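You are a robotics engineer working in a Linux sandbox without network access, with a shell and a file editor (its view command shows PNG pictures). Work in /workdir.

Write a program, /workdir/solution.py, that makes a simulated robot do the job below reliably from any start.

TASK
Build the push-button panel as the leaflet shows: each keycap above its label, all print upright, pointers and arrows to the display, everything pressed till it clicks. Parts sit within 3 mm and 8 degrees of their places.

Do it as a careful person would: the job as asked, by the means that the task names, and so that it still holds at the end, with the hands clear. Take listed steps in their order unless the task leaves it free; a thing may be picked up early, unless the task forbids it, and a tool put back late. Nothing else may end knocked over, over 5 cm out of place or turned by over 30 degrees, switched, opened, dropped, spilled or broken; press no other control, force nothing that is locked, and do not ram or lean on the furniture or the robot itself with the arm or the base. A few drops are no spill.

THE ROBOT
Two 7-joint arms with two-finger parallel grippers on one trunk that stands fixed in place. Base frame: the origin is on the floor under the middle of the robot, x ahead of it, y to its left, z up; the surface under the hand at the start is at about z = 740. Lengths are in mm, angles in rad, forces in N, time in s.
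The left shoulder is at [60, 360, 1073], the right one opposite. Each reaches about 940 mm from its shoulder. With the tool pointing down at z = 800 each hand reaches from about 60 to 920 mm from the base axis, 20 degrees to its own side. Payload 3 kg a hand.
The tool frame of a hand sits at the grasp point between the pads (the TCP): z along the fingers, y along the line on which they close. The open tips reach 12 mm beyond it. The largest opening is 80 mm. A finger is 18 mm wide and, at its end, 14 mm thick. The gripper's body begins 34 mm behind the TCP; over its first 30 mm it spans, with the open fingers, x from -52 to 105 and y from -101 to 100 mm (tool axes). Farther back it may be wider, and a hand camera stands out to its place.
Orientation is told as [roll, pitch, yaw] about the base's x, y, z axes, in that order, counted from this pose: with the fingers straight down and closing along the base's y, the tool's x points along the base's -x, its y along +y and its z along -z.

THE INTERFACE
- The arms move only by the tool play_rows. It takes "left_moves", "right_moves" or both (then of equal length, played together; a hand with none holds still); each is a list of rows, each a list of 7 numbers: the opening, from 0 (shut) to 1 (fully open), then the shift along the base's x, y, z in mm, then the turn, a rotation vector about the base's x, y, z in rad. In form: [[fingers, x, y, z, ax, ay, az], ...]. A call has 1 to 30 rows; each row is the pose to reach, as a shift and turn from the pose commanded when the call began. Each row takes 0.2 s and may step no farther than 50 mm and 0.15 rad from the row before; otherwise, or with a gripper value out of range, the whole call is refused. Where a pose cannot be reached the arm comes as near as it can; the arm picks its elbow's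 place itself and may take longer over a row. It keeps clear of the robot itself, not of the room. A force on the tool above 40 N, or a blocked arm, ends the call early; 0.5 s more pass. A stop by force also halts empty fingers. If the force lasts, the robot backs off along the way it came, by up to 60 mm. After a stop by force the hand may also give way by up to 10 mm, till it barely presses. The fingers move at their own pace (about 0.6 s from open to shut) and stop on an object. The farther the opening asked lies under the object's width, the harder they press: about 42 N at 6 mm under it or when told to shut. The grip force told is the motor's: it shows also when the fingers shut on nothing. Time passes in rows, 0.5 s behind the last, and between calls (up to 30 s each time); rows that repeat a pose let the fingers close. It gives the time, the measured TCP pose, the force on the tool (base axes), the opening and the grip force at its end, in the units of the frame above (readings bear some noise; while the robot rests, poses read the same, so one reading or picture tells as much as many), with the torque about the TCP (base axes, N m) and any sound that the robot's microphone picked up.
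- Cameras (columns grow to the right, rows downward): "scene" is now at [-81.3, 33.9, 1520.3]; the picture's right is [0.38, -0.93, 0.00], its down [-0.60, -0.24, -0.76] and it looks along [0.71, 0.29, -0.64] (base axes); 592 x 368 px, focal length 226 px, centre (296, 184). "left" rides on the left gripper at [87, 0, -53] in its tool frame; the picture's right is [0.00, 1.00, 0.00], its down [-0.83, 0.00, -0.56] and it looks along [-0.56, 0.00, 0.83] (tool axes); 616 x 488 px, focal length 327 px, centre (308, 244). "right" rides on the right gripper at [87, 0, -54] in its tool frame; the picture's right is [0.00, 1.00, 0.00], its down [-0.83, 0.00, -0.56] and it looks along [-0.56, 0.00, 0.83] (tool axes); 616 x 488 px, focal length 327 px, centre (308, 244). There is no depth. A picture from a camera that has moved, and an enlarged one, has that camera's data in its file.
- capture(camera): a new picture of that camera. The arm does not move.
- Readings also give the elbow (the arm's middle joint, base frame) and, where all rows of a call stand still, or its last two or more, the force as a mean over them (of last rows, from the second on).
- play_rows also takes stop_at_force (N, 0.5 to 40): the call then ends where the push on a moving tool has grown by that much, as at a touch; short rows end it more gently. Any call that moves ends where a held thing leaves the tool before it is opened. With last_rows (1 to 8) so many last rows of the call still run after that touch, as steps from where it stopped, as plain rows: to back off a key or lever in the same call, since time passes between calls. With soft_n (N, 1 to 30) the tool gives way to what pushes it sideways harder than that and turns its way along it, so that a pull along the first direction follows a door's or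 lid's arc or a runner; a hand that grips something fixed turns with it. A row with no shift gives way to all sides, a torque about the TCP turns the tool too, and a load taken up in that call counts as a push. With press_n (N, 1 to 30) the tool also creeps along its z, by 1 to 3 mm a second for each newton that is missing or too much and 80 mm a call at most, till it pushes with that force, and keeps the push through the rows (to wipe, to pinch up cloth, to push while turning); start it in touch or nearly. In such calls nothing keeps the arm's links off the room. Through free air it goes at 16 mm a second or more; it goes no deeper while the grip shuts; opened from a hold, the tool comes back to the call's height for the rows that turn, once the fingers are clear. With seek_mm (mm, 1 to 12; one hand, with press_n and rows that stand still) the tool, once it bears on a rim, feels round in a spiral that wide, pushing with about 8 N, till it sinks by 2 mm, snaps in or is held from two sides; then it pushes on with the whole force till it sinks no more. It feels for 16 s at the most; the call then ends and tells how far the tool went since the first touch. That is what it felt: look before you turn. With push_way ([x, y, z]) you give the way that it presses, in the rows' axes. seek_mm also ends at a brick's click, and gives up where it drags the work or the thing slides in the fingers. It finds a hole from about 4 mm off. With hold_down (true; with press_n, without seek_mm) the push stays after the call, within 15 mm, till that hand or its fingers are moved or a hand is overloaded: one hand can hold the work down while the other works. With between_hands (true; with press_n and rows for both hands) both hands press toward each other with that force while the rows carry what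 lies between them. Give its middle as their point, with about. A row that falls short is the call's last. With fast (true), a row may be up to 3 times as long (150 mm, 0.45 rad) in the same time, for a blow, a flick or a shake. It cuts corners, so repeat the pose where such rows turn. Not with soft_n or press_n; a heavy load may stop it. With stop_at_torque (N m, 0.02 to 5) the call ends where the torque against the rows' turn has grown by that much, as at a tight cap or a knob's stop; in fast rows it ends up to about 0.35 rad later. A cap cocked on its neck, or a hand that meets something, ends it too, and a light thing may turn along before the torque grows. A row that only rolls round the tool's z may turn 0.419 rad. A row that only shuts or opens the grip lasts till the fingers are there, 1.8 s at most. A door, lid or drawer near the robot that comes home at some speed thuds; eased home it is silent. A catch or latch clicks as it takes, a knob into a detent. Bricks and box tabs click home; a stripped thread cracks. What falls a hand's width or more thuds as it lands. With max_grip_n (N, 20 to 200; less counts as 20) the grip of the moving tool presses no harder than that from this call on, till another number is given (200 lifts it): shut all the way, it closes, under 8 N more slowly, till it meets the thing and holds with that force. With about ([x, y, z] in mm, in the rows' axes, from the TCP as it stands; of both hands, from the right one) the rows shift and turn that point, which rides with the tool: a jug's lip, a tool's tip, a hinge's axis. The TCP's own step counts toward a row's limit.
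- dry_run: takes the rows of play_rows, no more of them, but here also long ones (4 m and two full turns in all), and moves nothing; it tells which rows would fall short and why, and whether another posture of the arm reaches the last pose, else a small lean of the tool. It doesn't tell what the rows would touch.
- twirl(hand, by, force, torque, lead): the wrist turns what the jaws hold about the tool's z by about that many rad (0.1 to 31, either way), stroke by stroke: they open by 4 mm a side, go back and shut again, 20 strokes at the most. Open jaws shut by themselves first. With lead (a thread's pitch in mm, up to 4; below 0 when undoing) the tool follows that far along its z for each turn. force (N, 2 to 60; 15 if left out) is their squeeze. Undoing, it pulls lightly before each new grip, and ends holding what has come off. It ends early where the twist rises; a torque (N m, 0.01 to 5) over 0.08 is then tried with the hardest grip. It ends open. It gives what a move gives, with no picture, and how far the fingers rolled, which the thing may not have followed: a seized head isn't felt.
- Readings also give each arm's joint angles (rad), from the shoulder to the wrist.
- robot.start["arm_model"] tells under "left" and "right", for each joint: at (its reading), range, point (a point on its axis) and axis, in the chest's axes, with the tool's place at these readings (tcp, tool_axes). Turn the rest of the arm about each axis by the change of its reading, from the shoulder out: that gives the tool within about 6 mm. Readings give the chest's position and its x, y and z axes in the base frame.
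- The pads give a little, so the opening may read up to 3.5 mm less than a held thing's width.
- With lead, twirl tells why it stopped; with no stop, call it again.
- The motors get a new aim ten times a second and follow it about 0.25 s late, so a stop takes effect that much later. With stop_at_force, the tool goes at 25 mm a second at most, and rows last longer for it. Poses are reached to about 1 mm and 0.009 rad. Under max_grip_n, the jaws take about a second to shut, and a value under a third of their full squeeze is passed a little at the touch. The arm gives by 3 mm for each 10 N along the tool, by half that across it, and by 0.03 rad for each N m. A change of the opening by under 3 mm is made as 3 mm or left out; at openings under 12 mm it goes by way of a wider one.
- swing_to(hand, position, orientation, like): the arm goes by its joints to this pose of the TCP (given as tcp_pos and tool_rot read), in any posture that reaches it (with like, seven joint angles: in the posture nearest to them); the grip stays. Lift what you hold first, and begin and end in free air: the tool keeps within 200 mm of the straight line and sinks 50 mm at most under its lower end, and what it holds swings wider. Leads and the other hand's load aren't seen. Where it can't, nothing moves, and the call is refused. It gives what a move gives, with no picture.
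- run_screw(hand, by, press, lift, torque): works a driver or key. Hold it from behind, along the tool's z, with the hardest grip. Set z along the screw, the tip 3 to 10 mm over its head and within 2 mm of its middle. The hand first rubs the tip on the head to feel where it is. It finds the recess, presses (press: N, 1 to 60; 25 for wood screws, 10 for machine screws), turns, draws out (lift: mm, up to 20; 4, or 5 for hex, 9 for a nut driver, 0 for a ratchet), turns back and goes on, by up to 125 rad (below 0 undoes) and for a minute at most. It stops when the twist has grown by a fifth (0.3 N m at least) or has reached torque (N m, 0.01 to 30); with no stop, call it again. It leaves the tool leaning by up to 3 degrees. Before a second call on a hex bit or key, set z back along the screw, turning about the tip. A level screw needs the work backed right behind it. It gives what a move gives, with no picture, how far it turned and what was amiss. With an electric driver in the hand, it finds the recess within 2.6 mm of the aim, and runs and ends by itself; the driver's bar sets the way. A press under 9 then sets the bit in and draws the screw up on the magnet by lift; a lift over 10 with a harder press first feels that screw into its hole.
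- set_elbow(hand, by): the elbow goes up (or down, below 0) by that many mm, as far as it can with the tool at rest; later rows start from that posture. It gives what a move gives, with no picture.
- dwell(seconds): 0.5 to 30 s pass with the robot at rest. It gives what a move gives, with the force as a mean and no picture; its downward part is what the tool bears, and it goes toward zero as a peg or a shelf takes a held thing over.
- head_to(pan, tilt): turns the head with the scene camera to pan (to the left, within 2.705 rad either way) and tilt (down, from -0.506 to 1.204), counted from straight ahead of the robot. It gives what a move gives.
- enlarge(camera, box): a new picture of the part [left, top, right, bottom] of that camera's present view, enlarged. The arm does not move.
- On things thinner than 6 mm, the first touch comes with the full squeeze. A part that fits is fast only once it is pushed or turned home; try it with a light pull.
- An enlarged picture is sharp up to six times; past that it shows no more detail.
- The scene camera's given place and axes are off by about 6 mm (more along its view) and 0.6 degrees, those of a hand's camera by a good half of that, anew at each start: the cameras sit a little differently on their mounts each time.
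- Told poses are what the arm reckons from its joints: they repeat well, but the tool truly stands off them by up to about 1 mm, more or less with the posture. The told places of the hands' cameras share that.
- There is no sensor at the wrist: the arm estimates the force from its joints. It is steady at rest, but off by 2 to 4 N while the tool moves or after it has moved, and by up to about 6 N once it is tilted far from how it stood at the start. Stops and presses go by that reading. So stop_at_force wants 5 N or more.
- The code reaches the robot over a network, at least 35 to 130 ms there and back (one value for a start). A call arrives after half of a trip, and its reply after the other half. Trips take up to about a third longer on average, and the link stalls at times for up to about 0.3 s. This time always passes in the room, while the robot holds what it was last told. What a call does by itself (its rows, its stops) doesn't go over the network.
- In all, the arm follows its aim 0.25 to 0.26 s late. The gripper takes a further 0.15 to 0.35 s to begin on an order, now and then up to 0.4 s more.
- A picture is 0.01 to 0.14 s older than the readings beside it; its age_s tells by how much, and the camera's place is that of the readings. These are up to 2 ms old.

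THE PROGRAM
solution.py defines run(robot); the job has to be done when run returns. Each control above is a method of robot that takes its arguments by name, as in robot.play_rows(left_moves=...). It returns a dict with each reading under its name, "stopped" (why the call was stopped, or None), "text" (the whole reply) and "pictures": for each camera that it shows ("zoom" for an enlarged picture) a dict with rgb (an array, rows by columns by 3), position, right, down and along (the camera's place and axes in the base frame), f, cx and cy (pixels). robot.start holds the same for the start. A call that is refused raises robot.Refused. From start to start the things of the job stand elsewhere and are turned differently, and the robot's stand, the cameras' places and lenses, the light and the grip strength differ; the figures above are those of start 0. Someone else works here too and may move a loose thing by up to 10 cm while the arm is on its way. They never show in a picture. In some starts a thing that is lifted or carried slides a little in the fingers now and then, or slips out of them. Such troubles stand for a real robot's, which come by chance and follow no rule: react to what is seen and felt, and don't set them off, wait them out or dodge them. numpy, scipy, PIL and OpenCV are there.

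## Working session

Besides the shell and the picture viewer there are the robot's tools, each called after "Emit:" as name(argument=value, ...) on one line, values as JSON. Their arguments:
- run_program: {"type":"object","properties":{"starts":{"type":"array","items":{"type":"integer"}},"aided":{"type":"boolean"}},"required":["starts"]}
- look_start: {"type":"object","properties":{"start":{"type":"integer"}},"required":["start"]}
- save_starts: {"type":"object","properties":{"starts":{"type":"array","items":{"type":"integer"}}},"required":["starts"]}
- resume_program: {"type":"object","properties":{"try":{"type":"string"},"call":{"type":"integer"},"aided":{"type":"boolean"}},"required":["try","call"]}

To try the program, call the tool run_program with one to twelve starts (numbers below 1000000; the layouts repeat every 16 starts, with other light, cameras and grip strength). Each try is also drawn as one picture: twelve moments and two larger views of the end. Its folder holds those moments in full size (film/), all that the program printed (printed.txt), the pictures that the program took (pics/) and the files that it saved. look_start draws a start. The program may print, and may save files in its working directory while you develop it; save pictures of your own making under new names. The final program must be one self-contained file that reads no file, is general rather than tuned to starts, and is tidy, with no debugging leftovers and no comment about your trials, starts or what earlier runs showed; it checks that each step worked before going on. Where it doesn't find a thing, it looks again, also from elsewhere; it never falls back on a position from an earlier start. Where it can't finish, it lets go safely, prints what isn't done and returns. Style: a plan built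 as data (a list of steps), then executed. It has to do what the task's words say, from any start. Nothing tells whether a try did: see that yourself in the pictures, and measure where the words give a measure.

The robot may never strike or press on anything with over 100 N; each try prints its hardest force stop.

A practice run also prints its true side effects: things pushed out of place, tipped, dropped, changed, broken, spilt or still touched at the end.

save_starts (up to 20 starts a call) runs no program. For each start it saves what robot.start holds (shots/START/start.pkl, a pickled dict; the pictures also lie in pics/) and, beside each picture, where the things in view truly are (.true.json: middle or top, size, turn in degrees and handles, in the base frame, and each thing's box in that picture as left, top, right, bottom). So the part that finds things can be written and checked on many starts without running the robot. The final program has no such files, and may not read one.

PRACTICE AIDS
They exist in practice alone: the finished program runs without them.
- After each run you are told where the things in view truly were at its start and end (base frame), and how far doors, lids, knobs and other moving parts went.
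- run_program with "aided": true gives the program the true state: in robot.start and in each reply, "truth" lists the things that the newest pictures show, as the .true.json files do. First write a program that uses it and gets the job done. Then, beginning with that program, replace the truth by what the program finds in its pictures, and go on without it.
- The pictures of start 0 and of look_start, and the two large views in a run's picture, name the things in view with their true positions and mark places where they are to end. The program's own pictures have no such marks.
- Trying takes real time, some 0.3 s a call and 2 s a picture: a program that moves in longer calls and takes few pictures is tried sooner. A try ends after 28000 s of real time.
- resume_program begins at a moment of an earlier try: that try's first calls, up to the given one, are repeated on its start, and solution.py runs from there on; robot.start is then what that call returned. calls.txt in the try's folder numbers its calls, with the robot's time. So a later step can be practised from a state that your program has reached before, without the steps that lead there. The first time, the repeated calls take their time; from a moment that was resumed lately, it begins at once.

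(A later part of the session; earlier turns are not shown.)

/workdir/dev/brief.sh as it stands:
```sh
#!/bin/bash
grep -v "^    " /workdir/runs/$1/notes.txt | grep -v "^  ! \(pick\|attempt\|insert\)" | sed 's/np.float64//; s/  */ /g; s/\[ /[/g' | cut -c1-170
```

```bash
cd /workdir; dev/brief.sh 015_start2 | grep "TRIAL\|==\|!\|fit_cam\|inspect" | cut -c1-150
```

```text
fit_camera 7 [2.46 0.16 0.85] [714.71 54.85 760.39] -4.4 0.23
fit_camera 8 [2.45 0.2 0.67] [714.69 54.88 760.61] -4.3 0.22
fit_camera 7 [-3.25 1.3 -9.04] [715.24 55.37 760.41] -5.7 0.16
fit_camera 8 [-3.28 1.16 -9.04] [715.21 55.39 760.38] -3.3 0.16
== display 37
TRIAL display wiggle [0. 0.] touch 4.4 after 1.0 [0.59 0.09] 3.3 1.0
TRIAL display seek [0. 0.] straight in 1.6 [-0.22 -0.2 ]
TRIAL display wiggle [-0.53 0.6 ] straight in 1.6 [-0.4 0.2]
TRIAL display seek [-0.53 0.6 ] straight in 1.7 [-1.31 0.52]
TRIAL display wiggle [-0.09 -0.79] touch 5.5 after 2.1 [1.43 -1.4 ] 3.3 2.1
TRIAL display seek [-0.09 -0.79] touch 5.0 after 1.7 [-0.7 -0.34] 4.9 stopped in row 2 (left hand): it sank and bears again, or is held from two sides
TRIAL display wiggle [1.14 0.81] touch 5.3 after 1.9 [1.41 -0.37] 3.4 1.9
TRIAL display seek [1.14 0.81] touch 6.2 after 1.6 [0.78 0.15] 8.3 stopped in row 2 (left hand): it sank and bears again, or is held from two sides; t
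TRIAL display wiggle [-1.36 0.31] touch 5.8 after 2.3 [-0.13 0.07] 3.4 2.3
TRIAL display seek [-1.36 0.31] touch 5.6 after 1.4 [1.4 -1.42] 6.6 stopped in row 2 (left hand): it sank and bears again, or is held from two sides; 
TRIAL display wiggle [0.97 -1.75] touch 5.6 after 1.0 [0.6 -0.81] 7.0 5.6 4.7 1.0
TRIAL display seek [0.97 -1.75] touch 5.3 after 1.8 [-1.2 -0.23] 7.6 stopped in row 2 (left hand): it sank and bears again, or is held from two sides;
TRIAL display wiggle [0.66 1.89] touch 5.9 after 2.0 [1.65 1.03] 7.0 6.0 5.9 2.0
TRIAL display seek [0.66 1.89] touch 6.0 after 1.8 [0.81 -0.78] 7.6 stopped in row 2 (left hand): it sank and bears again, or is held from two sides; 
inspect [0.49 0.37 -0.04] [-0.4 -0.2 -0.1] 0.34 CLICK
== bezel 38
TRIAL bezel wiggle [0. 0.] touch 10.3 after 6.5 [0.42 -0.39] 3.4 6.5
TRIAL bezel seek [0. 0.] straight in 1.5 [0.03 0.15]
TRIAL bezel wiggle [-0.53 0.6 ] straight in 1.7 [-0.27 0.14]
TRIAL bezel seek [-0.53 0.6 ] straight in 1.9 [-0.8 0.27]
TRIAL bezel wiggle [-0.09 -0.79] touch 11.2 after 7.3 [1.47 -0.97] 5.1 11.1 7.3
TRIAL bezel seek [-0.09 -0.79] straight in 2.3 [0.42 -0.43]
TRIAL bezel wiggle [1.14 0.81] touch 11.5 after 6.2 [1.06 -1.18] 6.9 11.4 11.4 6.2
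TRIAL bezel seek [1.14 0.81] touch 11.1 after 1.2 [0.02 -0.52] 4.3 stopped in row 2 (left hand): it sank and bears again, or is held from two sides; t
TRIAL bezel wiggle [-1.36 0.31] straight in 2.4 [-1.13 -0.34]
TRIAL bezel seek [-1.36 0.31] straight in 1.9 [-0.49 -0.14]
TRIAL bezel wiggle [0.97 -1.75] touch 11.7 after 11.4 [4.33 -3.87] 6.9 11.5 11.4 11.4
TRIAL bezel seek [0.97 -1.75] touch 11.4 after 1.5 [0.65 0.45] 5.6 stopped in row 2 (left hand): it sank and bears again, or is held from two sides; t
TRIAL bezel wiggle [0.66 1.89] touch 10.5 after 5.1 [1.38 0.26] 6.9 10.6 10.5 5.1
TRIAL bezel seek [0.66 1.89] touch 11.1 after 1.3 [-0.72 0.51] 4.6 stopped in row 2 (left hand): it sank and bears again, or is held from two sides; t
inspect [-0.1 0.61 0.05] [-0. 0.1 -0.1] 0.17 CLICK
== blue ring 38
TRIAL ring wiggle [0. 0.] touch 9.0 after 4.9 [0.44 -1.08] 3.4 4.9
TRIAL ring seek [0. 0.] straight in 1.1 [0.08 -0.49]
TRIAL ring wiggle [-0.53 0.6 ] straight in 1.3 [-0.14 0.17]
TRIAL ring seek [-0.53 0.6 ] straight in 2.0 [-0.15 -0.28]
TRIAL ring wiggle [-0.09 -0.79] touch 7.8 after 3.4 [0.3 -0.99] 5.1 7.8 3.4
TRIAL ring seek [-0.09 -0.79] touch 7.7 after -0.2 [-0.34 -0.55] 2.8 stopped in row 2 (left hand): it sank and bears again, or is held from two sides;
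TRIAL ring wiggle [1.14 0.81] touch 8.5 after 4.5 [0.68 -0.71] 5.2 8.5 4.5
TRIAL ring seek [1.14 0.81] touch 8.3 after -0.1 [0.1 0.53] 3.6 stopped in row 2 (left hand): it sank and bears again, or is held from two sides; the 
TRIAL ring wiggle [-1.36 0.31] straight in 1.6 [-1.32 0.02]
TRIAL ring seek [-1.36 0.31] straight in 1.7 [-0.3 -0.11]
TRIAL ring wiggle [0.97 -1.75] touch 8.3 after 3.8 [1.21 -0.94] 7.0 8.4 8.3 3.8
TRIAL ring seek [0.97 -1.75] touch 8.6 after 0.2 [-1.21 0.09] 4.7 stopped in row 2 (left hand): it sank and bears again, or is held from two sides; th
TRIAL ring wiggle [0.66 1.89] touch 8.6 after 3.9 [1.04 -0.08] 7.0 8.7 8.7 3.9
TRIAL ring seek [0.66 1.89] touch 8.6 after -0.1 [0.24 0.13] 4.2 stopped in row 2 (left hand): it sank and bears again, or is held from two sides; the
inspect [0.1 -0.5 0.22] [-0.1 -0.2 -0. ] 0.22 silent
== orange ring 40
inspect [0.27 -0.19 0.71] [-0. -0.1 -0.2] 0.31 silent
== knob 40
TRIAL knob wiggle [0. 0.] touch 16.1 after 11.9 [-0.19 -0.97] 7.0 16.1 16.0 11.9
TRIAL knob seek [0. 0.] touch 16.7 after 9.7 [-0.16 0.4 ] 3.6 stopped in row 2 (left hand): it sank and bears again, or is held from two sides; the co
TRIAL knob wiggle [-0.53 0.6 ] straight in 10.1 [-0.55 0.09]
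TRIAL knob seek [-0.53 0.6 ] straight in 9.8 [-0.96 -0.15]
TRIAL knob wiggle [-0.09 -0.79] touch 16.1 after 12.2 [1.04 -1.33] 5.3 16.2 12.2
TRIAL knob seek [-0.09 -0.79] touch 16.7 after 10.1 [-0.32 0.12] 3.4 stopped in row 2 (left hand): it sank and bears again, or is held from two sides;
TRIAL knob wiggle [1.14 0.81] touch 16.9 after 16.2 [0.74 -0.5 ] 6.9 16.8 16.9 16.2
TRIAL knob seek [1.14 0.81] touch 17.2 after 10.2 [-0.03 0.02] 3.7 stopped in row 2 (left hand): it sank and bears again, or is held from two sides; t
TRIAL knob wiggle [-1.36 0.31] touch 15.6 after 12.7 [-0.01 -0.06] 3.4 12.7
TRIAL knob seek [-1.36 0.31] touch 17.1 after 9.3 [0.48 -0.49] 5.3 stopped in row 2 (left hand): it sank and bears again, or is held from two sides; t
TRIAL knob wiggle [0.97 -1.75] touch 16.9 after 12.6 [1.52 -1.45] 6.9 16.8 16.3 12.6
TRIAL knob seek [0.97 -1.75] touch 16.7 after 8.9 [0.6 -0.04] 6.1 stopped in row 2 (left hand): it sank and bears again, or is held from two sides; th
TRIAL knob wiggle [0.66 1.89] touch 17.0 after 15.9 [1.82 -0.69] 6.9 16.9 17.1 15.9
TRIAL knob seek [0.66 1.89] touch 16.6 after 9.0 [0.93 -1.35] 4.5 stopped in row 2 (left hand): it sank and bears again, or is held from two sides; th
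inspect [-1.26 1.16 0.45] [0.4 -0.5 -0.9] 0.33 CLICK
== knob 42
inspect [-0.9 -0.5 0.58] [-0.4 -0.3 0. ] 0.34 CLICK
== spring 43
TRIAL spring wiggle [0. 0.] straight in 1.6 [0.24 0.25]
TRIAL spring seek [0. 0.] straight in 1.6 [0.27 -0.03]
TRIAL spring wiggle [-0.53 0.6 ] straight in 1.1 [-0.13 0.16]
TRIAL spring seek [-0.53 0.6 ] straight in 1.7 [-0.56 -0.1 ]
TRIAL spring wiggle [-0.09 -0.79] straight in 1.7 [-0.25 -1.83]
TRIAL spring seek [-0.09 -0.79] straight in 2.1 [0.06 -0.77]
TRIAL spring wiggle [1.14 0.81] touch 5.5 after 1.5 [1.53 -1.25] 7.0 5.6 5.3 1.5
TRIAL spring seek [1.14 0.81] touch 5.6 after -0.8 [-0.13 -1.92] 4.5 stopped in row 2 (left hand): it sank and bears again, or is held from two sides;
TRIAL spring wiggle [-1.36 0.31] straight in 1.3 [-0.79 -0.04]
TRIAL spring seek [-1.36 0.31] touch 4.8 after -1.6 [1.55 -0.92] 6.4 stopped in row 2 (left hand): it sank and bears again, or is held from two sides;
TRIAL spring wiggle [0.97 -1.75] touch 4.3 after 0.3 [1.08 -1.95] 3.4 0.3
TRIAL spring seek [0.97 -1.75] straight in 1.8 [0.44 -1.77]
TRIAL spring wiggle [0.66 1.89] touch 4.7 after 3.7 [0.88 -1.45] 6.9 4.6 4.6 3.7
TRIAL spring seek [0.66 1.89] touch 4.0 after -2.1 [-1.42 -0.72] 4.5 stopped in row 2 (left hand): it sank and bears again, or is held from two sides;
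inspect [0.3 -1.64 -3.01] [0.4 -0.1 0.6] 0.2 silent
== OPEN 46
 ! sight Mishap('the OPEN is no longer there')
 ! sight Mishap('the OPEN is no longer there')
 ! sight Mishap('the OPEN is no longer there')
 ! sight Mishap('the OPEN is no longer there')
 ! sight Mishap('the OPEN is no longer there')
 ! sight Mishap('the OPEN is no longer there')
 ! sight Mishap('the OPEN is no longer there')
 ! check_hold Mishap('the OPEN sits badly in the fingers')
```

```bash
cd /workdir; ls; ls dev dev/src src 2>/dev/null; wc -l dev/src/* src/* 2>/dev/null; cat dev/build.py
```

```text
dev
pics
runs
shots
solution.py
start0
dev:
ba1.pkl
ba1.py
ba2.pkl
ba2.py
brief.sh
build.py
dims.py
dims2.py
e1.py
e10.py
e2.py
e3.py
e4.py
e5.py
e6.py
e7.py
e8.py
e9.py
exp_base.py
fitdims.py
fitparts.py
fitparts2.py
full.sh
geo.py
glyph_table.txt
glyphs.pkl
glyphs.py
glyphs2.py
hook.py
leaf.py
lib.py
mkglyphs.py
parts.pkl
src
t1.pkl
t1.py
t10.py
t11.py
t12.py
t13.py
t14.py
t15.py
t16.py
t17.py
t18.py
t19.py
t2.py
t3.py
t4.py
t5.py
t6.py
t7.py
t8.py
t9.py

dev/src:
a_head.py
b_geometry.py
c_shapes.py
d_vision.py
e_arm.py
f_find.py
g_bench.py
h_job.py
i_work.py
   16 dev/src/a_head.py
   43 dev/src/b_geometry.py
  198 dev/src/c_shapes.py
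  147 dev/src/d_vision.py
  171 dev/src/e_arm.py
  125 dev/src/f_find.py
  214 dev/src/g_bench.py
  175 dev/src/h_job.py
  161 dev/src/i_work.py
 1250 total
import glob,sys
def source(extra=''):
    s=''.join(open(f).read() for f in sorted(glob.glob('/workdir/dev/src/*.py')))
    return s.replace('#GLYPHS#\n',open('/workdir/dev/glyph_table.txt').read()).rstrip()+'\n'+extra
if __name__=='__main__':
    open('/workdir/solution.py','w').write(source(''.join('\n\n'+open(f).read() for f in sys.argv[1:])))
```

```bash
cd /workdir/dev/src; cat a_head.py b_geometry.py c_shapes.py d_vision.py
```

```text
"""Builds the push-button panel as its leaflet shows.

Lengths are in mm, angles in rad, forces in N. The frame of the panel and of each part has x toward the top of
its print, y to the left and z up; a part's origin is the middle of its underside.
"""
import base64
import itertools
from dataclasses import dataclass, replace

import cv2
import numpy as np
from numpy import pi
from numpy.linalg import inv, norm
from scipy.optimize import least_squares, linear_sum_assignment
from scipy.spatial.transform import Rotation

# ---------------------------------------------------------------- geometry

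def unit(v):
    return v / np.maximum(norm(v, axis=-1, keepdims=True), 1e-9)


def wrap(angle):
    return (angle + pi) % (2 * pi) - pi


def frame(position=(0, 0, 0), yaw=0.0, pitch=0.0, roll=0.0):
    """A pose as a 4 x 4 matrix."""
    pose = np.eye(4)
    pose[:3, :3] = Rotation.from_euler("xyz", [roll, pitch, yaw]).as_matrix()
    pose[:3, 3] = position
    return pose


def apply(pose, points):
    return np.asarray(points, float) @ pose[:3, :3].T + pose[:3, 3]


def moved(pose, shift=(0, 0, 0), turn=(0, 0, 0)):
    """The pose shifted and turned about its own origin, both in the outer axes."""
    result = pose.copy()
    result[:3, :3] = Rotation.from_rotvec(np.array(turn, float)).as_matrix() @ pose[:3, :3]
    result[:3, 3] += shift
    return result


def between(start, end):
    """The shift and turn that take one pose to another."""
    return end[:3, 3] - start[:3, 3], Rotation.from_matrix(end[:3, :3] @ start[:3, :3].T).as_rotvec()


def heading(pose):
    return np.arctan2(pose[1, 0], pose[0, 0])


def grid(*axes):
    return np.stack(np.meshgrid(*axes, indexing="ij"), -1)


# ---------------------------------------------------------------- what things look like

# Outlines of the printed words: loops of (column, row) bytes that fill a 255 x 255 box.
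#GLYPHS#

UP = np.array([0.0, 0.0, 1.0])


def word(text, height, width, at=(0, 0)):
    """The loops of a printed word."""
    loops = [np.frombuffer(base64.b64decode(loop), np.uint8).reshape(-1, 2) for loop in GLYPHS[text].split()]
    return [(0.5 - loop[:, ::-1] / 255) * (height, width) + at for loop in loops]


def oblong(half_x, half_y, corner=0.0, at=(0, 0)):
    """A counter-clockwise loop round a rectangle with rounded corners; at the most that is a circle."""
    steps = np.linspace(0, pi / 2, 2 + int(corner)) if corner else np.zeros(1)
    arcs = [np.array(sign) * (half_x - corner, half_y - corner)
            + corner * np.c_[np.cos(steps + k * pi / 2), np.sin(steps + k * pi / 2)]
            for k, sign in enumerate([(1, 1), (-1, 1), (-1, -1), (1, -1)])]
    return np.concatenate(arcs) + at


def trace(loop, z, step):
    """Evenly spaced points on a loop at height z, and the loop's directions there."""
    sides = np.roll(loop, -1, 0) - loop
    ends = np.cumsum(norm(sides, axis=1))
    count = max(4, int(ends[-1] / step))
    along = (np.arange(count) + 0.5) * ends[-1] / count
    k = np.searchsorted(ends, along)
    ways = unit(sides[k])
    points = loop[k] + sides[k] - ways * (ends[k] - along)[:, None]
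    return np.c_[points, np.full(count, z)], np.c_[ways, np.zeros(count)]


def edge_rows(points, ways, outward, radius, spread=0.707):
    """Edges as rounded ridges: axis point, direction, outward direction, radius, cosine of half the open arc."""
    ones = np.ones((len(points), 1))
    return np.c_[points, ways * ones, outward * ones, radius * ones, spread * ones]


def rims(loop, height, radius, step, sign=1):
    """The upper and lower edge of a body with that ground plan, or with sign -1 of a hole."""
    rows = []
    for z, way in ((height - radius, UP), (radius, -UP)):
        points, ways = trace(loop, z, step)
        outward = sign * np.cross(ways, UP)
        rows.append(edge_rows(points - radius * outward, ways, unit(outward + way), radius))
    return np.concatenate(rows)


def block(half_x, half_y, height, corner, radius):
    """The edges of a block with rounded corners and rims, or of a disc."""
    step = (half_x + half_y) / 22
    rows = [rims(oblong(half_x, half_y, corner), height, radius, step)]
    z = np.arange(radius + step / 2, height - radius, step)
    for sign in itertools.product((1, -1), repeat=2):
        axis = np.c_[np.outer(z * 0 + 1, np.array(sign) * (half_x - corner, half_y - corner)), z]
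        rows.append(edge_rows(axis, UP, unit(np.array([*sign, 0.0])), corner))
    return np.concatenate(rows)


def coil(radius, wire, height, turns):
    """The edges of a wire spring with flat ends."""
    along = np.linspace(0, turns, 12 * turns + 1)
    z = np.interp(along, [0.75, turns - 0.75], [wire, height - wire])
    knots = np.c_[radius * np.cos(2 * pi * along), radius * np.sin(2 * pi * along), z]
    steps = np.diff(knots, axis=0)
    return np.concatenate([edge_rows(knots[:-1] + t * steps, unit(steps), UP, wire, -2) for t in (0.3, 0.7)])


class Shape:
    """A thing's edges and print. size is (x, y, z); corner rounds its ground plan; it repeats folds times a turn."""

    def __init__(self, size, corner, edges, folds=2, hole=None, ink=(), dark=False, face=None):
        self.size, self.corner, self.edges, self.folds = np.array(size, float), corner, edges, folds
        self.hole, self.ink, self.dark = hole, ink, dark
        self.radius = norm(self.size[:2] / 2 - corner) + corner
        self.middle = np.array([0, 0, size[2] / 2])
        self.round = 2 * corner == size[0]
        if hole:
            self.edges = np.r_[edges, rims(oblong(*hole), size[2], 0, self.radius / 16, -1)]
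        self.marks = self.mark_ways = np.zeros((0, 3))
        if ink:
            step = sum(cv2.arcLength(np.float32(loop), True) for loop in ink) / (900 if size[2] == 0 else 160)
            self.marks, self.mark_ways = map(np.concatenate, zip(*[trace(loop, size[2], step) for loop in ink]))
        if face:
            self.paint(oblong(*face))

    def paint(self, area):
        """Notes points that cover an area of the top, and how light the print makes each."""
        cell = np.sqrt(cv2.contourArea(np.float32(area)) / 2500) / 4
        half = int(np.abs(area).max() / cell) + 4
        layers = np.zeros((3, 2 * half + 1, 2 * half + 1), np.uint8)
        for layer, loops in zip(layers, (self.ink, [area], [oblong(*np.add(self.hole, 3))] if self.hole else [])):
            cv2.fillPoly(layer, [np.int32((loop[:, ::-1] / cell + half) * 16) for loop in loops], 1, shift=4)
        rows, columns = np.nonzero((layers[1] > layers[2])[::4, ::4])
        shade = cv2.GaussianBlur(np.float32(layers[0]), (0, 0), 1.5)[rows * 4, columns * 4]
        x, y = (rows * 4 - half) * cell, (columns * 4 - half) * cell
        self.face = np.c_[x, y, np.full(len(x), self.size[2])]
        self.shadows = np.linalg.qr(np.array([x ** i * y ** j for i in range(4) for j in range(4 - i)]).T)[0]
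        self.shade = self.pattern(-shade if self.dark else shade)

    def pattern(self, light):
        """The light on the face's points without its soft shadows, at unit length."""
        return unit(light - light @ self.shadows @ self.shadows.T)

    def outline(self, eye, printed=True):
        """Points and directions of the edges seen from eye, and how exactly each of them marks the shape."""
        axis, ways, outward, radius, spread = np.split(self.edges, [3, 6, 9, 10], axis=1)
        side = unit(np.cross(ways, eye - axis))
        across = (side * outward).sum(1, keepdims=True)
        rim = (np.abs(across) > spread)[:, 0]
        ridge = ((np.cross(side, ways) * outward).sum(1) > 0.8) & (spread[:, 0] > 0) & (radius[:, 0] < 1.6)
        wire = spread[:, 0] < 0
        near = np.sign(across) * side * radius
        points = np.r_[(axis + near)[rim], (axis - near)[wire], (axis + outward * radius)[ridge]]
        ways = np.r_[ways[rim], ways[wire], ways[ridge]]
        trust = np.r_[np.ones(rim.sum() + wire.sum()), 1 / (1 + 4 * radius[ridge, 0])]
        if self.hole:
            inside = (np.abs(points[:, :2]) < np.add(self.hole, 0.1)).all(1) & (points[:, 2] < 0.1)
            at_top = points + (eye - points) * self.size[2] / eye[2]
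            keep = ~inside | (np.abs(at_top[:, :2]) < self.hole).all(1)
            points, ways, trust = points[keep], ways[keep], trust[keep]
        if printed and unit(eye - 2 * self.middle)[2] > 0.15:
            return np.r_[points, self.marks], np.r_[ways, self.mark_ways], np.r_[trust, np.ones(len(self.marks))]
        return points, ways, trust


def ring_marks():
    """The ticks and the arrow of a dial ring."""
    tick = oblong(TICK[0], TICK[1], at=(TICK[2], 0))
    turned = [tick @ frame(yaw=k * TICK[3])[:2, :2].T for k in range(-5, 6) if k]
    return turned + [np.array([(ARROW[0], 0), (ARROW[1], -ARROW[2]), (ARROW[1], ARROW[2])])]


TICK = (1.83, 0.55, 18.85, np.radians(27))
ARROW = (15.15, 21.55, 2.75)
CAP_PRINTS = {"0": (11.6, 7.76), "1": (11.62, 7.85), "2": (11.6, 7.98), "3": (11.59, 8.1), "4": (11.59, 9.03),
              "5": (11.6, 8.22), "6": (11.62, 7.91), "7": (11.61, 7.91), "8": (11.57, 8.07), "9": (11.57, 7.92),
              "STOP": (4.82, 17.28), "START": (3.89, 17.16)}
CAP_EDGES = block(9.5, 11.5, 12.3, 1.3, 1.4)
SHAPES = {text: Shape((19, 23, 12.3), 1.3, CAP_EDGES, ink=word(text, *size), dark=text.isdigit(), face=(7.5, 9.5))
          for text, size in CAP_PRINTS.items()}
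RING = Shape((46, 46, 8), 23, block(23, 23, 8, 23, 0), 4, (6.6, 6.6), ring_marks(), face=(22, 22, 22))
SHAPES.update({
    "display": Shape((26, 60, 11), 0.6, block(13, 30, 11, 0.6, 0.6), ink=word("12:00", 12.45, 43.07), face=(9, 25)),
    "bezel": Shape((40, 74, 13), 4, block(20, 37, 13, 4, 0), hole=(13.6, 30.6)),
    "blue ring": RING,
    "orange ring": RING,
    "knob": Shape((30, 30, 18.5), 15, block(15, 15, 18.5, 15, 1.7), 60, ink=[oblong(5.8, 1.35, at=(7.75, 0))],
                  face=(13.5, 13.5, 13.5)),
    "spring": Shape((13, 13, 12), 6.5, coil(6.05, 0.45, 12, 5), 1),
    "OPEN": Shape((28, 52, 16.5), 1.2, block(14, 26, 16.5, 1.2, 1.2), ink=word("OPEN", 8.15, 31.85), dark=True,
                  face=(8, 20)),
})


# The panel: its origin is the middle of the plate's top. A fitting is (x, y, half x, half y, height).
PLATE_HEIGHT = 20.0
KEY_STEMS = [(x, y) for x in (56, 21, -14, -49) for y in (-25, -61, -97)]
DIALS = {"TIME": (1, 91), "POWER": (1, 31)}
HEADER, PEG = (52, 61), (-57, 61)
LABEL_BELOW_STEM, LABEL_BELOW_DIAL = 14.7, 28.4
LABELS = {text: (7.2, 7.2 * width / height) for text, (height, width) in CAP_PRINTS.items()}
LABELS.update({"STOP": (6.6, 24.6), "START": (5.43, 24.6), "TIME": (7.2, 24.5), "POWER": (7.29, 37.6)})
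FITTINGS = ([(*at, 6, 7, 2) for at in KEY_STEMS] + [(*at, 2.5, 3.5, 8) for at in KEY_STEMS]
            + [(*at, 6.5, 6.5, 8) for at in DIALS.values()] + [(*at, 2, 3, 17) for at in DIALS.values()]
            + [(*HEADER, 3, 20, 5), (*PEG, 4.5, 4.5, 5)] + [(PEG[0], PEG[1] + y, 11, 4, 9) for y in (-18, 18)])
SLABS = [(0, 0, 79.5, 124.5, 0), (0, 0, 92.5, 124.5, -6.5), (0, 0, 92, 148.5, -15)]


def bare_panel():
    """The panel as the upper edges of its slabs and fittings."""
    loops = [trace(oblong(a, b, at=(x, y)), z, 6 if a > 20 else 4) for x, y, a, b, z in SLABS + FITTINGS]
    return Shape((185, 297, 0), 0, np.concatenate([edge_rows(points, ways, UP, 0, -2) for points, ways in loops]))


def labelled_panel(labels):
    """The panel as its print; labels gives each word's place."""
    ink = [loop for text, at in labels.items() for loop in word(text, *LABELS[text], at=at)]
    return Shape((185, 297, 0), 0, np.zeros((0, 11)), ink=ink)


# A leaflet stands on a wedge; its origin is the middle of its foot. Two of them stand about here, seen from the panel.
LEAFLET_WIDTH, LEAFLET_LENGTH, LEAFLET_LEAN = 420, 297, np.radians(30)
LEAFLET_PLACES = [(145, 0), (155, -730)]


def leaflet_foot():
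    """The lower end of a leaflet: the edges of its sheet."""
    slope = np.array([np.sin(LEAFLET_LEAN), 0, np.cos(LEAFLET_LEAN)])
    across = np.outer(np.arange(-0.49, 0.5, 0.02), (0, LEAFLET_WIDTH, 0))
    sides = [np.outer(np.arange(3, 60, 3), slope) + (0, sign * LEAFLET_WIDTH / 2, 0) for sign in (1, -1)]
    edges = [edge_rows(across, (0, 1, 0), UP, 0, -2)] + [edge_rows(side, slope, UP, 0, -2) for side in sides]
    return Shape((0, LEAFLET_WIDTH, 0), 0, np.concatenate(edges))


# ---------------------------------------------------------------- finding shapes in pictures

class View:
    """A picture and the pose of its camera, whose axes are the picture's right, down and along."""

    def __init__(self, picture, pose):
        self.pose, self.eye, self.f = pose, pose[:3, 3], picture["f"]
        self.centre = np.array([picture["cx"], picture["cy"]]) - 0.5
        self.rgb = cv2.GaussianBlur(np.float32(picture["rgb"]), (0, 0), 0.7)
        self.masks = []

    def local(self, points):
        return (points - self.eye) @ self.pose[:3, :3]

    def pixels(self, points):
        local = self.local(points)
        return local[..., :2] / np.maximum(local[..., 2:], 1e-3) * self.f + self.centre

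    def scale(self, point):
        """Pixels per mm at a point."""
        return self.f / max(self.local(point)[2], 1.0)

    def shows(self, points, border=2):
        pixels = self.pixels(points)
        inside = ((pixels > border) & (pixels < np.array(self.rgb.shape[1::-1]) - 1 - border)).all(-1)
        columns, rows = np.moveaxis(np.where(inside[..., None], np.rint(pixels), 0).astype(int), -1, 0)
        for mask, behind in self.masks:
            inside &= ~((mask[rows, columns] > 0) & behind(points))
        return inside

    def hide(self, bodies, behind=lambda points: True):
        """Leaves out what lies behind these convex bodies, each given by its corners."""
        mask = np.zeros(self.rgb.shape[:2], np.uint8)
        for corners in bodies:
            if (self.local(corners)[:, 2] > 1).all():
                cv2.fillConvexPoly(mask, cv2.convexHull(np.int32(self.pixels(corners))), 1)
        self.masks.append((cv2.dilate(mask, np.ones((3, 3))), behind))

    def colours(self, pixels, blur=0.0):
        image = cv2.GaussianBlur(self.rgb, (0, 0), blur) if blur > 0.5 else self.rgb
        return cv2.remap(image, np.float32(pixels), None, cv2.INTER_LINEAR, borderMode=cv2.BORDER_REPLICATE)

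    def onto(self, points, z):
        """Where the rays through points meet the level z."""
        return self.eye + (points - self.eye) * ((z - self.eye[2]) / (points[..., 2:] - self.eye[2]))


def edge_field(image, seen=True):
    """Edge directions as complex numbers of doubled angle: of length 1 on a clear edge, 0 on a plain surface."""
    gradient = (cv2.Sobel(image, cv2.CV_32F, 0, 1) + 1j * cv2.Sobel(image, cv2.CV_32F, 1, 0)) / 8
    tensor = (gradient ** 2).sum(2)
    strength = np.abs(tensor)
    floor = 4 * np.median(strength) + 4
    ridge = np.sqrt(cv2.dilate(np.float32(strength), np.ones((3, 3))) * strength)
    tensor = tensor / (ridge + floor) * seen
    return cv2.GaussianBlur(np.float32(np.dstack([tensor.real, tensor.imag])), (0, 0), 0.6) @ np.complex64([1, 1j])


def search(view, shape, poses, reach, cell=None, printed=False, count=1):
    """Slides each pose level by up to reach; gives the (score, pose) that lay the most edges on the picture's."""
    centre = apply(poses[0], shape.middle)
    cell = cell or max(shape.radius / 22, 0.8 / view.scale(centre))
    span = int(reach / cell) + 1
    models = []
    for pose in poses:
        points, ways, _ = shape.outline(apply(inv(pose), view.eye), printed)
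        points, ahead = (view.onto(apply(pose, p), centre[2]) - centre for p in (points, points + 0.1 * ways))
        ways = unit(ahead - points)
        models.append((np.rint(points[:, :2] / cell).astype(int), np.complex64(-(ways[:, 0] - 1j * ways[:, 1]) ** 2)))
    half = max(np.abs(cells).max() for cells, _ in models) + span + 1
    steps = np.arange(-half, half + 1) * cell
    plane = centre + grid(steps, steps, [0])[:, :, 0]
    edges = edge_field(view.colours(view.pixels(plane), 0.4 * cell * view.scale(centre)), view.shows(plane))
    windows = np.lib.stride_tricks.sliding_window_view(edges, (2 * span + 1, 2 * span + 1))
    found = []
    for pose, (cells, normals) in zip(poses, models):
        scores = np.einsum("k,kij->ij", normals, windows[tuple((cells + half - span).T)]).real / len(cells)
        best = np.array(np.unravel_index(scores.argmax(), scores.shape))
        found.append((scores.max(), moved(pose, [*(best - span) * cell, 0])))
    return sorted(found, key=lambda item: -item[0])[:count]


def match_edges(view, points, ways, reach):
    """For each edge point: its normal in the picture, the pixels along it to the nearest clear edge, and if any."""
    pixels = view.pixels(points)
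    along = unit(view.pixels(points + 0.1 * ways) - pixels)
    normals = along[:, ::-1] * (1, -1)
    scale = view.scale(points.mean(0))
    limit, gap = max(reach * scale, 1.5), max(0.75, 0.09 * scale)
    offsets = np.arange(-int(2 * limit / gap) - 3, int(2 * limit / gap) + 4) * gap / 2
    line = pixels[:, None] + normals[:, None] * offsets[:, None]
    profile = sum(view.colours(line + k * gap * along[:, None]) for k in (-1.5, 0, 1.5)) / 3
    slope = norm(profile[:, 4:] - profile[:, :-4], axis=2)
    before, here, after, offsets = slope[:, :-2], slope[:, 1:-1], slope[:, 2:], offsets[3:-3]
    peaks = np.where((here >= before) & (here > after), here, 0)
    best = (np.sqrt(peaks) * np.exp(-0.5 * (offsets / limit) ** 2)).argmax(1)
    before, here, after, peak = (a[np.arange(len(best)), best] for a in (before, here, after, peaks))
    exact = offsets[best] + gap / 4 * (after - before) / np.maximum(2 * here - before - after, 1e-6)
    return normals, exact, peak > 4.5


LEVEL = (9, 9, 1e-3, 1e-5, 1e-5, 1)
FREE = (9, 9, 9, 1, 1, 1)


def refine(views, shape, pose, slack=LEVEL, axes=np.eye(3), reaches=(1.5, 0.8, 0.4, 0.3)):
    """Fits a pose to the edges in the views. slack tells how far it may shift along and turn about the axes.

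    Gives the pose and the share of its edges that the pictures bear out.
    """
    start, share = pose, 0.0
    basis = np.kron(np.eye(2), axes) * slack
    for reach in reaches:
        rows, gaps, weights, total = [], [], [], 0.0
        for view in views:
            points, ways, trust = shape.outline(apply(inv(pose), view.eye))
            points, ways = apply(pose, points), ways @ pose[:3, :3].T
            seen = view.shows(points)
            total += trust[seen].sum()
            if seen.sum() < 8:
                continue
            points, ways, trust = points[seen], ways[seen], trust[seen]
            normals, offsets, clear = match_edges(view, points, ways, reach)
            local = view.local(points)
            pull = np.c_[normals, -(normals * local[:, :2]).sum(1) / local[:, 2]] @ view.pose[:3, :3].T
            rows.append(np.c_[pull, np.cross(points - pose[:3, 3], pull)])
            gaps.append(offsets * local[:, 2] / view.f)
            weights.append(trust * clear)
        if not rows:
            return pose, 0.0
        rows, gaps, weights = np.concatenate(rows) @ basis, np.concatenate(gaps), np.concatenate(weights)
        grain = max(0.1, 0.3 / views[0].scale(pose[:3, 3]))
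        so_far, step = np.linalg.solve(basis, np.concatenate(between(start, pose))), np.zeros(6)
        for width in np.geomspace(reach, max(grain, reach / 4), 5):
            firm = weights / (1 + ((gaps - rows @ step) / width) ** 2) ** 2 / 0.5 ** 2
            step = np.linalg.solve(rows.T * firm @ rows + np.eye(6), rows.T * firm @ gaps - so_far)
        pose = moved(pose, *np.split(basis @ step, 2))
        share = weights[np.abs(gaps - rows @ step) < 2.5 * grain].sum() / total
    return pose, share


def print_match(view, shape, poses):
    """How well the picture shows the shape's print in each pose, from -1 to 1."""
    points = np.array([apply(pose, shape.face) for pose in poses])
    return shape.pattern(np.log(view.colours(view.pixels(points)).sum(2) + 30)) @ shape.shade
```

```bash
cd /workdir/dev/src; cat e_arm.py f_find.py
```

```text
# ---------------------------------------------------------------- the arms
# A hand's pose has its origin at the TCP, y along the closing line and z up the fingers; its camera is on the -x side.

TIP = 12.0          # how far the fingertips reach beyond the TCP
WRIST = (207, 88)   # the wrist's place behind the TCP and beside the tool's axis
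STRETCH = 713.0     # the farthest that the wrist goes from the shoulder
TWIST = 2.7         # how far the last joint turns from its middle


def finger_corners(opening, sign):
    """The corners of a finger's tip and of its knuckle."""
    tip = grid((-9, 9), (0, 14), (-TIP, 9)).reshape(-1, 3)
    knuckle = np.r_[grid((-10, 10), (5, 15), (9,)), grid((-12, 12), (11, 28), (27,)), grid((-12, 12), (11, 28), (36,))]
    return [(corners + (0, opening / 2, 0)) * (1, sign, 1) for corners in (tip, knuckle.reshape(-1, 3))]


def camera_pose(picture):
    pose = frame(picture["position"])
    pose[:3, :3] = Rotation.from_matrix(np.c_[picture["right"], picture["down"], picture["along"]]).as_matrix()
    return pose


class Arm:
    """One arm. Its poses are in the world: the base frame, set right so that both arms agree on the panel."""

    def __init__(self, robot, side):
        self.robot, self.side, self.hand = robot, side, 1 if side == "left" else -1
        model = robot.start["arm_model"][side]
        self.shoulder = np.add(robot.start["chest position"], model["point"][0])
        self.twist_middle = np.mean(model["range"][6]) * np.sign(model["axis"][6][2])
        self.to_world = np.eye(4)
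        self.load = self.hold = None    # the part in the fingers, and its pose in the hand's frame
        self.arrived, self.clicked = True, False
        self.offset = np.zeros(3)       # from the TCP's reading to its place by the camera's reading, which is finer
        self.sag = np.zeros(3)          # from the TCP's aim to that place
        self.read(robot.start)
        self.aim, self.opening = self.pose, 80.0
        self.told_mounts = [inv(self.reading) @ camera_pose(robot.start["pictures"][side])]
        self.set_camera(np.eye(4))
        self.lens = {key: robot.start["pictures"][side][key] for key in ("f", "cx", "cy")}
        self.picture_size = np.array(robot.start["pictures"][side]["rgb"].shape[1::-1])

    def read(self, reply):
        roll, pitch, yaw = reply[self.side + "_tool_rot"]
        self.reading = frame(reply[self.side + "_tcp_pos"], yaw, pitch, roll)
        self.set_pose(self.to_world @ moved(self.reading, self.offset))
        self.force = np.array(reply[self.side + "_force"])
        self.width = reply[self.side + "_gripper_width"]
        self.clicked |= "snap" in reply["text"]

    def set_pose(self, pose):
        self.pose = pose
        if self.load:
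            self.load.pose = pose @ self.hold

    def set_camera(self, error):
        """error leads from the camera's told pose to its true one."""
        first = self.told_mounts[0]
        self.error = error
        self.mount = moved(first, *np.mean([between(first, told) for told in self.told_mounts], 0)) @ error

    def set_world(self, to_world):
        self.to_world, self.pose, self.aim = to_world, to_world @ self.pose, to_world @ self.aim

    def bearing(self, pose):
        return np.arctan2(*(pose[:2, 3] - self.shoulder[:2])[::-1])

    def twist(self, pose):
        """How far the last joint stands from the middle of its range."""
        return wrap(heading(pose) - self.bearing(pose) - self.twist_middle)

    def stretch(self, pose):
        """How far the wrist is from the shoulder at the least."""
        axis = apply(inv(pose), self.shoulder) - (0, 0, WRIST[0])
        return np.hypot(axis[2], norm(axis[:2]) - WRIST[1])

    def reaches(self, pose):
        return self.stretch(pose) < STRETCH and abs(self.twist(pose)) < TWIST

    def drawn_in(self, pose, margin=10):
        """The pose, moved level toward the shoulder till the arm reaches it."""
        while self.stretch(pose) > STRETCH - margin:
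            pose = moved(pose, 5 * unit((self.shoulder - pose[:3, 3]) * (1, 1, 0)))
        return pose

    def line(self, start, end, step=45.0):
        """Poses from start to end, turning the way that the wrist allows."""
        ends = []
        for pose in (start, end):
            roll, pitch, _ = Rotation.from_matrix(pose[:3, :3]).as_euler("xyz")
            ends.append(np.r_[pose[:3, 3], self.bearing(pose) + self.twist_middle + self.twist(pose), pitch, roll])
        change = ends[1] - ends[0]
        count = int(max(norm(change[:3]) / step, (abs(change[3]) + norm(change[4:])) / 0.14)) + 1
        return [frame(row[:3], *row[3:]) for row in np.linspace(*ends, count + 1)[1:]]

    def rows(self, poses):
        to_base = inv(self.to_world)
        rows = [[self.opening / 80, *np.concatenate(between(to_base @ self.aim, to_base @ pose))] for pose in poses]
        return {self.side + "_moves": [[float(number) for number in row] for row in rows]}

    def play(self, poses, give=2.5, **options):
        """Goes through the poses; ends early where the robot stops, or stays more than give short of them."""
        for first in range(0, len(poses), 20):
            batch = poses[first:first + 20]
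            reply = self.robot.play_rows(**self.rows(batch), **options)
            self.read(reply)
            shift, turn = between(self.pose, batch[-1])
            self.arrived = not reply["stopped"] and norm(shift) < give and norm(turn) < give / 80
            self.aim = batch[-1] if self.arrived else self.to_world @ self.reading
            if not self.arrived:
                break
        return reply

    def move(self, goal, step=45.0, **options):
        """Goes straight to goal, allowing for the standing error that the last pictures showed."""
        self.play(self.line(self.aim, moved(goal, -self.sag), step), **options)

    def lower(self, goal, step=2.0):
        """Goes gently down to goal, or till the hand meets something."""
        self.move(goal, step, give=8, stop_at_force=6)

    def ease(self):
        """Takes the push off the hand."""
        self.play([self.to_world @ self.reading], give=30)

    def rise(self, height):
        self.play(self.line(self.aim, self.drawn_in(moved(self.aim, height * UP), 0), 25), give=8)

    def push(self, force):
        """Pushes down harder bit by bit, yielding sideways, till it clicks or the push has that force; then eases."""
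        inward = unit((self.shoulder - self.pose[:3, 3]) * (1, 1, 0))
        for _ in range(12):
            missing = force - self.force[2]
            if self.clicked or missing < 1.5:
                break
            depth = min(3.0, 0.4 * missing)
            self.play([moved(self.aim, 0.1 * self.force * (1, 1, 0) + depth * (0.15 * inward - UP))], give=30)
            if not self.arrived:
                break
        self.ease()

    def open(self, width):
        self.opening = np.clip(width, 0, 80)
        self.play([self.aim], give=8)

    def look(self, point=None, radius=None):
        """A picture from the hand's camera; enlarged to radius round point, if that is given."""
        if point is None:
            picture = self.robot.capture(camera=self.side)["pictures"][self.side]
        else:
            local = apply(inv(self.pose @ self.mount), point)
            middle = local[:2] / local[2] * self.lens["f"] + (self.lens["cx"], self.lens["cy"])
            half = self.picture_size * np.clip(radius * self.lens["f"] / local[2] / self.picture_size[1], 1 / 12, 0.5)
            middle = np.clip(middle, half, self.picture_size - half)
            box = [int(round(edge)) for edge in (*(middle - half), *(middle + half))]
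            picture = self.robot.enlarge(camera=self.side, box=box)["pictures"]["zoom"]
        self.told_mounts.append(inv(self.reading) @ camera_pose(picture))
        view = View(picture, self.to_world @ camera_pose(picture) @ self.error)
        self.set_pose(view.pose @ inv(self.mount))
        self.offset = between(self.reading, inv(self.to_world) @ self.pose)[0]
        self.sag = (self.sag + between(self.aim, self.pose)[0]) / 2
        fingers = [apply(self.pose, corners) for sign in (1, -1) for corners in finger_corners(self.width - 1, sign)]
        view.hide(fingers, lambda points, to_hand=inv(self.pose): apply(to_hand, points)[..., 0] > -10)
        return view

    def viewpoint(self, point, distance, yaw=0.0, pitch=0.0, slant=0.4):
        """The hand's pose from which its camera sees point at that distance, slant off the fingers' line."""
        ray = np.array([np.sin(slant), 0, -np.cos(slant)])
        return frame(point, yaw, pitch) @ frame(-self.mount[:3, 3] - distance * ray)


# ---------------------------------------------------------------- finding the panel and the parts

BARE_PANEL, LEAFLET_FOOT = bare_panel(), leaflet_foot()
FAMILIES = [list(CAP_PRINTS), ["blue ring", "orange ring"], ["display"], ["bezel"], ["knob"], ["spring"], ["OPEN"]]


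@dataclass(eq=False)
class Part:
    name: str
    pose: np.ndarray
    seated: bool = False
    misses: int = 0

    @property
    def shape(self):
        return SHAPES[self.name]

    @property
    def middle(self):
        return apply(self.pose, self.shape.middle)

    def corners(self, margin=0.0):
        """Points whose hull holds the part."""
        half, height = self.shape.size[:2] / 2 + margin, self.shape.size[2]
        loop = oblong(*half, self.shape.corner + margin)
        return apply(self.pose, np.concatenate([np.c_[loop, np.full(len(loop), z)] for z in (0, height + margin)]))


def find_panel(view, near, reach, turn, rise):
    """The panel's pose within reach, turn and rise of a guess, and how much of it the picture bears out."""
    cell = 3.0 if reach > 60 else 2.0
    poses = [moved(near, UP * z, UP * yaw) for z in np.linspace(-rise, rise, 1 + 2 * int(rise / 4))
             for yaw in np.linspace(-turn, turn, 1 + 2 * int(turn / 0.02))]
    fits = [refine([view], BARE_PANEL, pose, (9, 9, 9, 0.02, 0.02, 1), reaches=(3, 2, 2, 1, 1))
            for _, pose in search(view, BARE_PANEL, poses, reach, cell, count=3)]
    return max(fits, key=lambda fit: fit[1])


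def read_labels(view, panel):
    """Reads the label under each key stem; gives each word's stem, or None if the picture doesn't tell."""
    scores = np.zeros((len(CAP_PRINTS), len(KEY_STEMS)))
    for k, text in enumerate(CAP_PRINTS):
        label = Shape((9, 26, 0), 0, np.zeros((0, 11)), ink=word(text, *LABELS[text]), dark=True, face=(4.5, 13))
        for j, (x, y) in enumerate(KEY_STEMS):
            shifts = grid(np.arange(-1, 1.1, 0.5), np.arange(-1, 1.1, 0.5), [0]).reshape(-1, 3)
            scores[k, j] = print_match(view, label, [panel @ frame(at) for at in shifts + (x - LABEL_BELOW_STEM, y, 0)]).max()
    words, stems = linear_sum_assignment(-scores)
    if scores[words, stems].min() < 0.6:
        return None
    return {text: KEY_STEMS[j] for text, j in zip(CAP_PRINTS, stems)}


def fit_camera(sightings, panel):
    """The camera's error and the panel's pose that best explain (camera's told pose, panel as it saw it) pairs."""
    corners = grid((-60, 45), (-100, 100), [0]).reshape(-1, 3)
    doubt = np.array([5, 5, 5, 0.01, 0.01, 0.01, 20, 20, 0.5, 0.03])

    def unpack(x):
        x = x * doubt
        return moved(np.eye(4), x[:3], x[3:6]), frame(panel[:3, 3] + x[6:9], heading(panel) + x[9])

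    def errors(x):
        error, trial_panel = unpack(x)
        result = [x]
        for told, seen in sightings:
            expected, observed = apply(inv(told @ error) @ trial_panel, corners), apply(seen, corners)
            result.append((expected[:, :2] / expected[:, 2:] * observed[:, 2:] - observed[:, :2]).ravel() / 0.3)
        return np.concatenate(result)

    fit = least_squares(errors, np.zeros(10), loss="soft_l1", f_scale=2)
    return *unpack(fit.x), 0.3 * np.sqrt(np.mean(fit.fun[10:] ** 2))


def find_leaflet(view, near):
    """The pose of a standing leaflet's foot near a guess, and how much of it the picture bears out."""
    _, pose = search(view, LEAFLET_FOOT, [moved(near, turn=UP * yaw) for yaw in np.arange(-0.15, 0.15, 0.01)], 45, 2.0)[0]
    return refine([view], LEAFLET_FOOT, pose, reaches=(3, 2, 1))


def sureness(view, shape, pose, share):
    """Above 0 where the picture bears out both the edges and the print of a fitted shape."""
    if not shape.ink:
        return share - 0.6
    return min(print_match(view, shape, [pose])[0] - 0.65, share - 0.5)


def identify(view, near, reach, families=FAMILIES):
    """The part that stands within reach of a point, or None."""
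    found = []
    for names in families:
        shape = SHAPES[names[0]]
        yaws = np.arange(0, 2 * pi / shape.folds, 0.5 if shape.folds == 1 else 0.09)
        score, rough = search(view, shape, [frame(near, yaw) for yaw in yaws], reach)[0]
        if score < 0.2:
            continue
        guesses = [(0, names[0], rough)]
        if shape is RING:
            red, _, blue = np.median(view.colours(view.pixels(apply(rough, shape.face))[None])[0], axis=0)
            names = ["blue ring" if blue > red else "orange ring"]
        if shape.ink:
            turns = [rough @ frame(yaw=2 * pi * k / shape.folds) for k in range(shape.folds)]
            guesses = [(match, name, pose) for name in names
                       for match, pose in zip(print_match(view, SHAPES[name], turns), turns)]
        for _, name, pose in sorted(guesses, key=lambda guess: -guess[0])[:5 if len(names) > 1 else 2]:
            pose, share = refine([view], SHAPES[name], pose)
            sure = sureness(view, SHAPES[name], pose, share)
            found.append((sure + (sure > 0 and bool(shape.ink)), name, pose))
    sure, name, pose = max(found, key=lambda item: item[0], default=(0, None, None))
    return Part(name, pose) if sure > 0 else None


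CELL = 1.5
MAP_X, MAP_Y = np.arange(-380, 330, CELL), np.arange(-640, 640, CELL)


def rough_patches(view, plane):
    """Which cells of a level plane the view shows well, and which of them show an edge rather than plain table."""
    slope = np.hypot(*(norm(cv2.Sobel(view.rgb, cv2.CV_32F, *way), axis=2) for way in ((1, 0), (0, 1)))) / 8
    seen = view.shows(plane) & (unit(view.eye - plane)[..., 2] > 0.64)
    slope = cv2.remap(slope, np.float32(view.pixels(plane)), None, cv2.INTER_LINEAR)
    rough = np.uint8((slope > 3.2 * np.percentile(slope[seen], 40) + 2) & seen) if seen.any() else np.uint8(seen)
    lines = cv2.morphologyEx(cv2.dilate(rough, np.ones((3, 3))), cv2.MORPH_OPEN, np.ones((91, 1)))
    return seen, cv2.morphologyEx(np.uint8(rough > lines), cv2.MORPH_CLOSE, np.ones((7, 7)))
```

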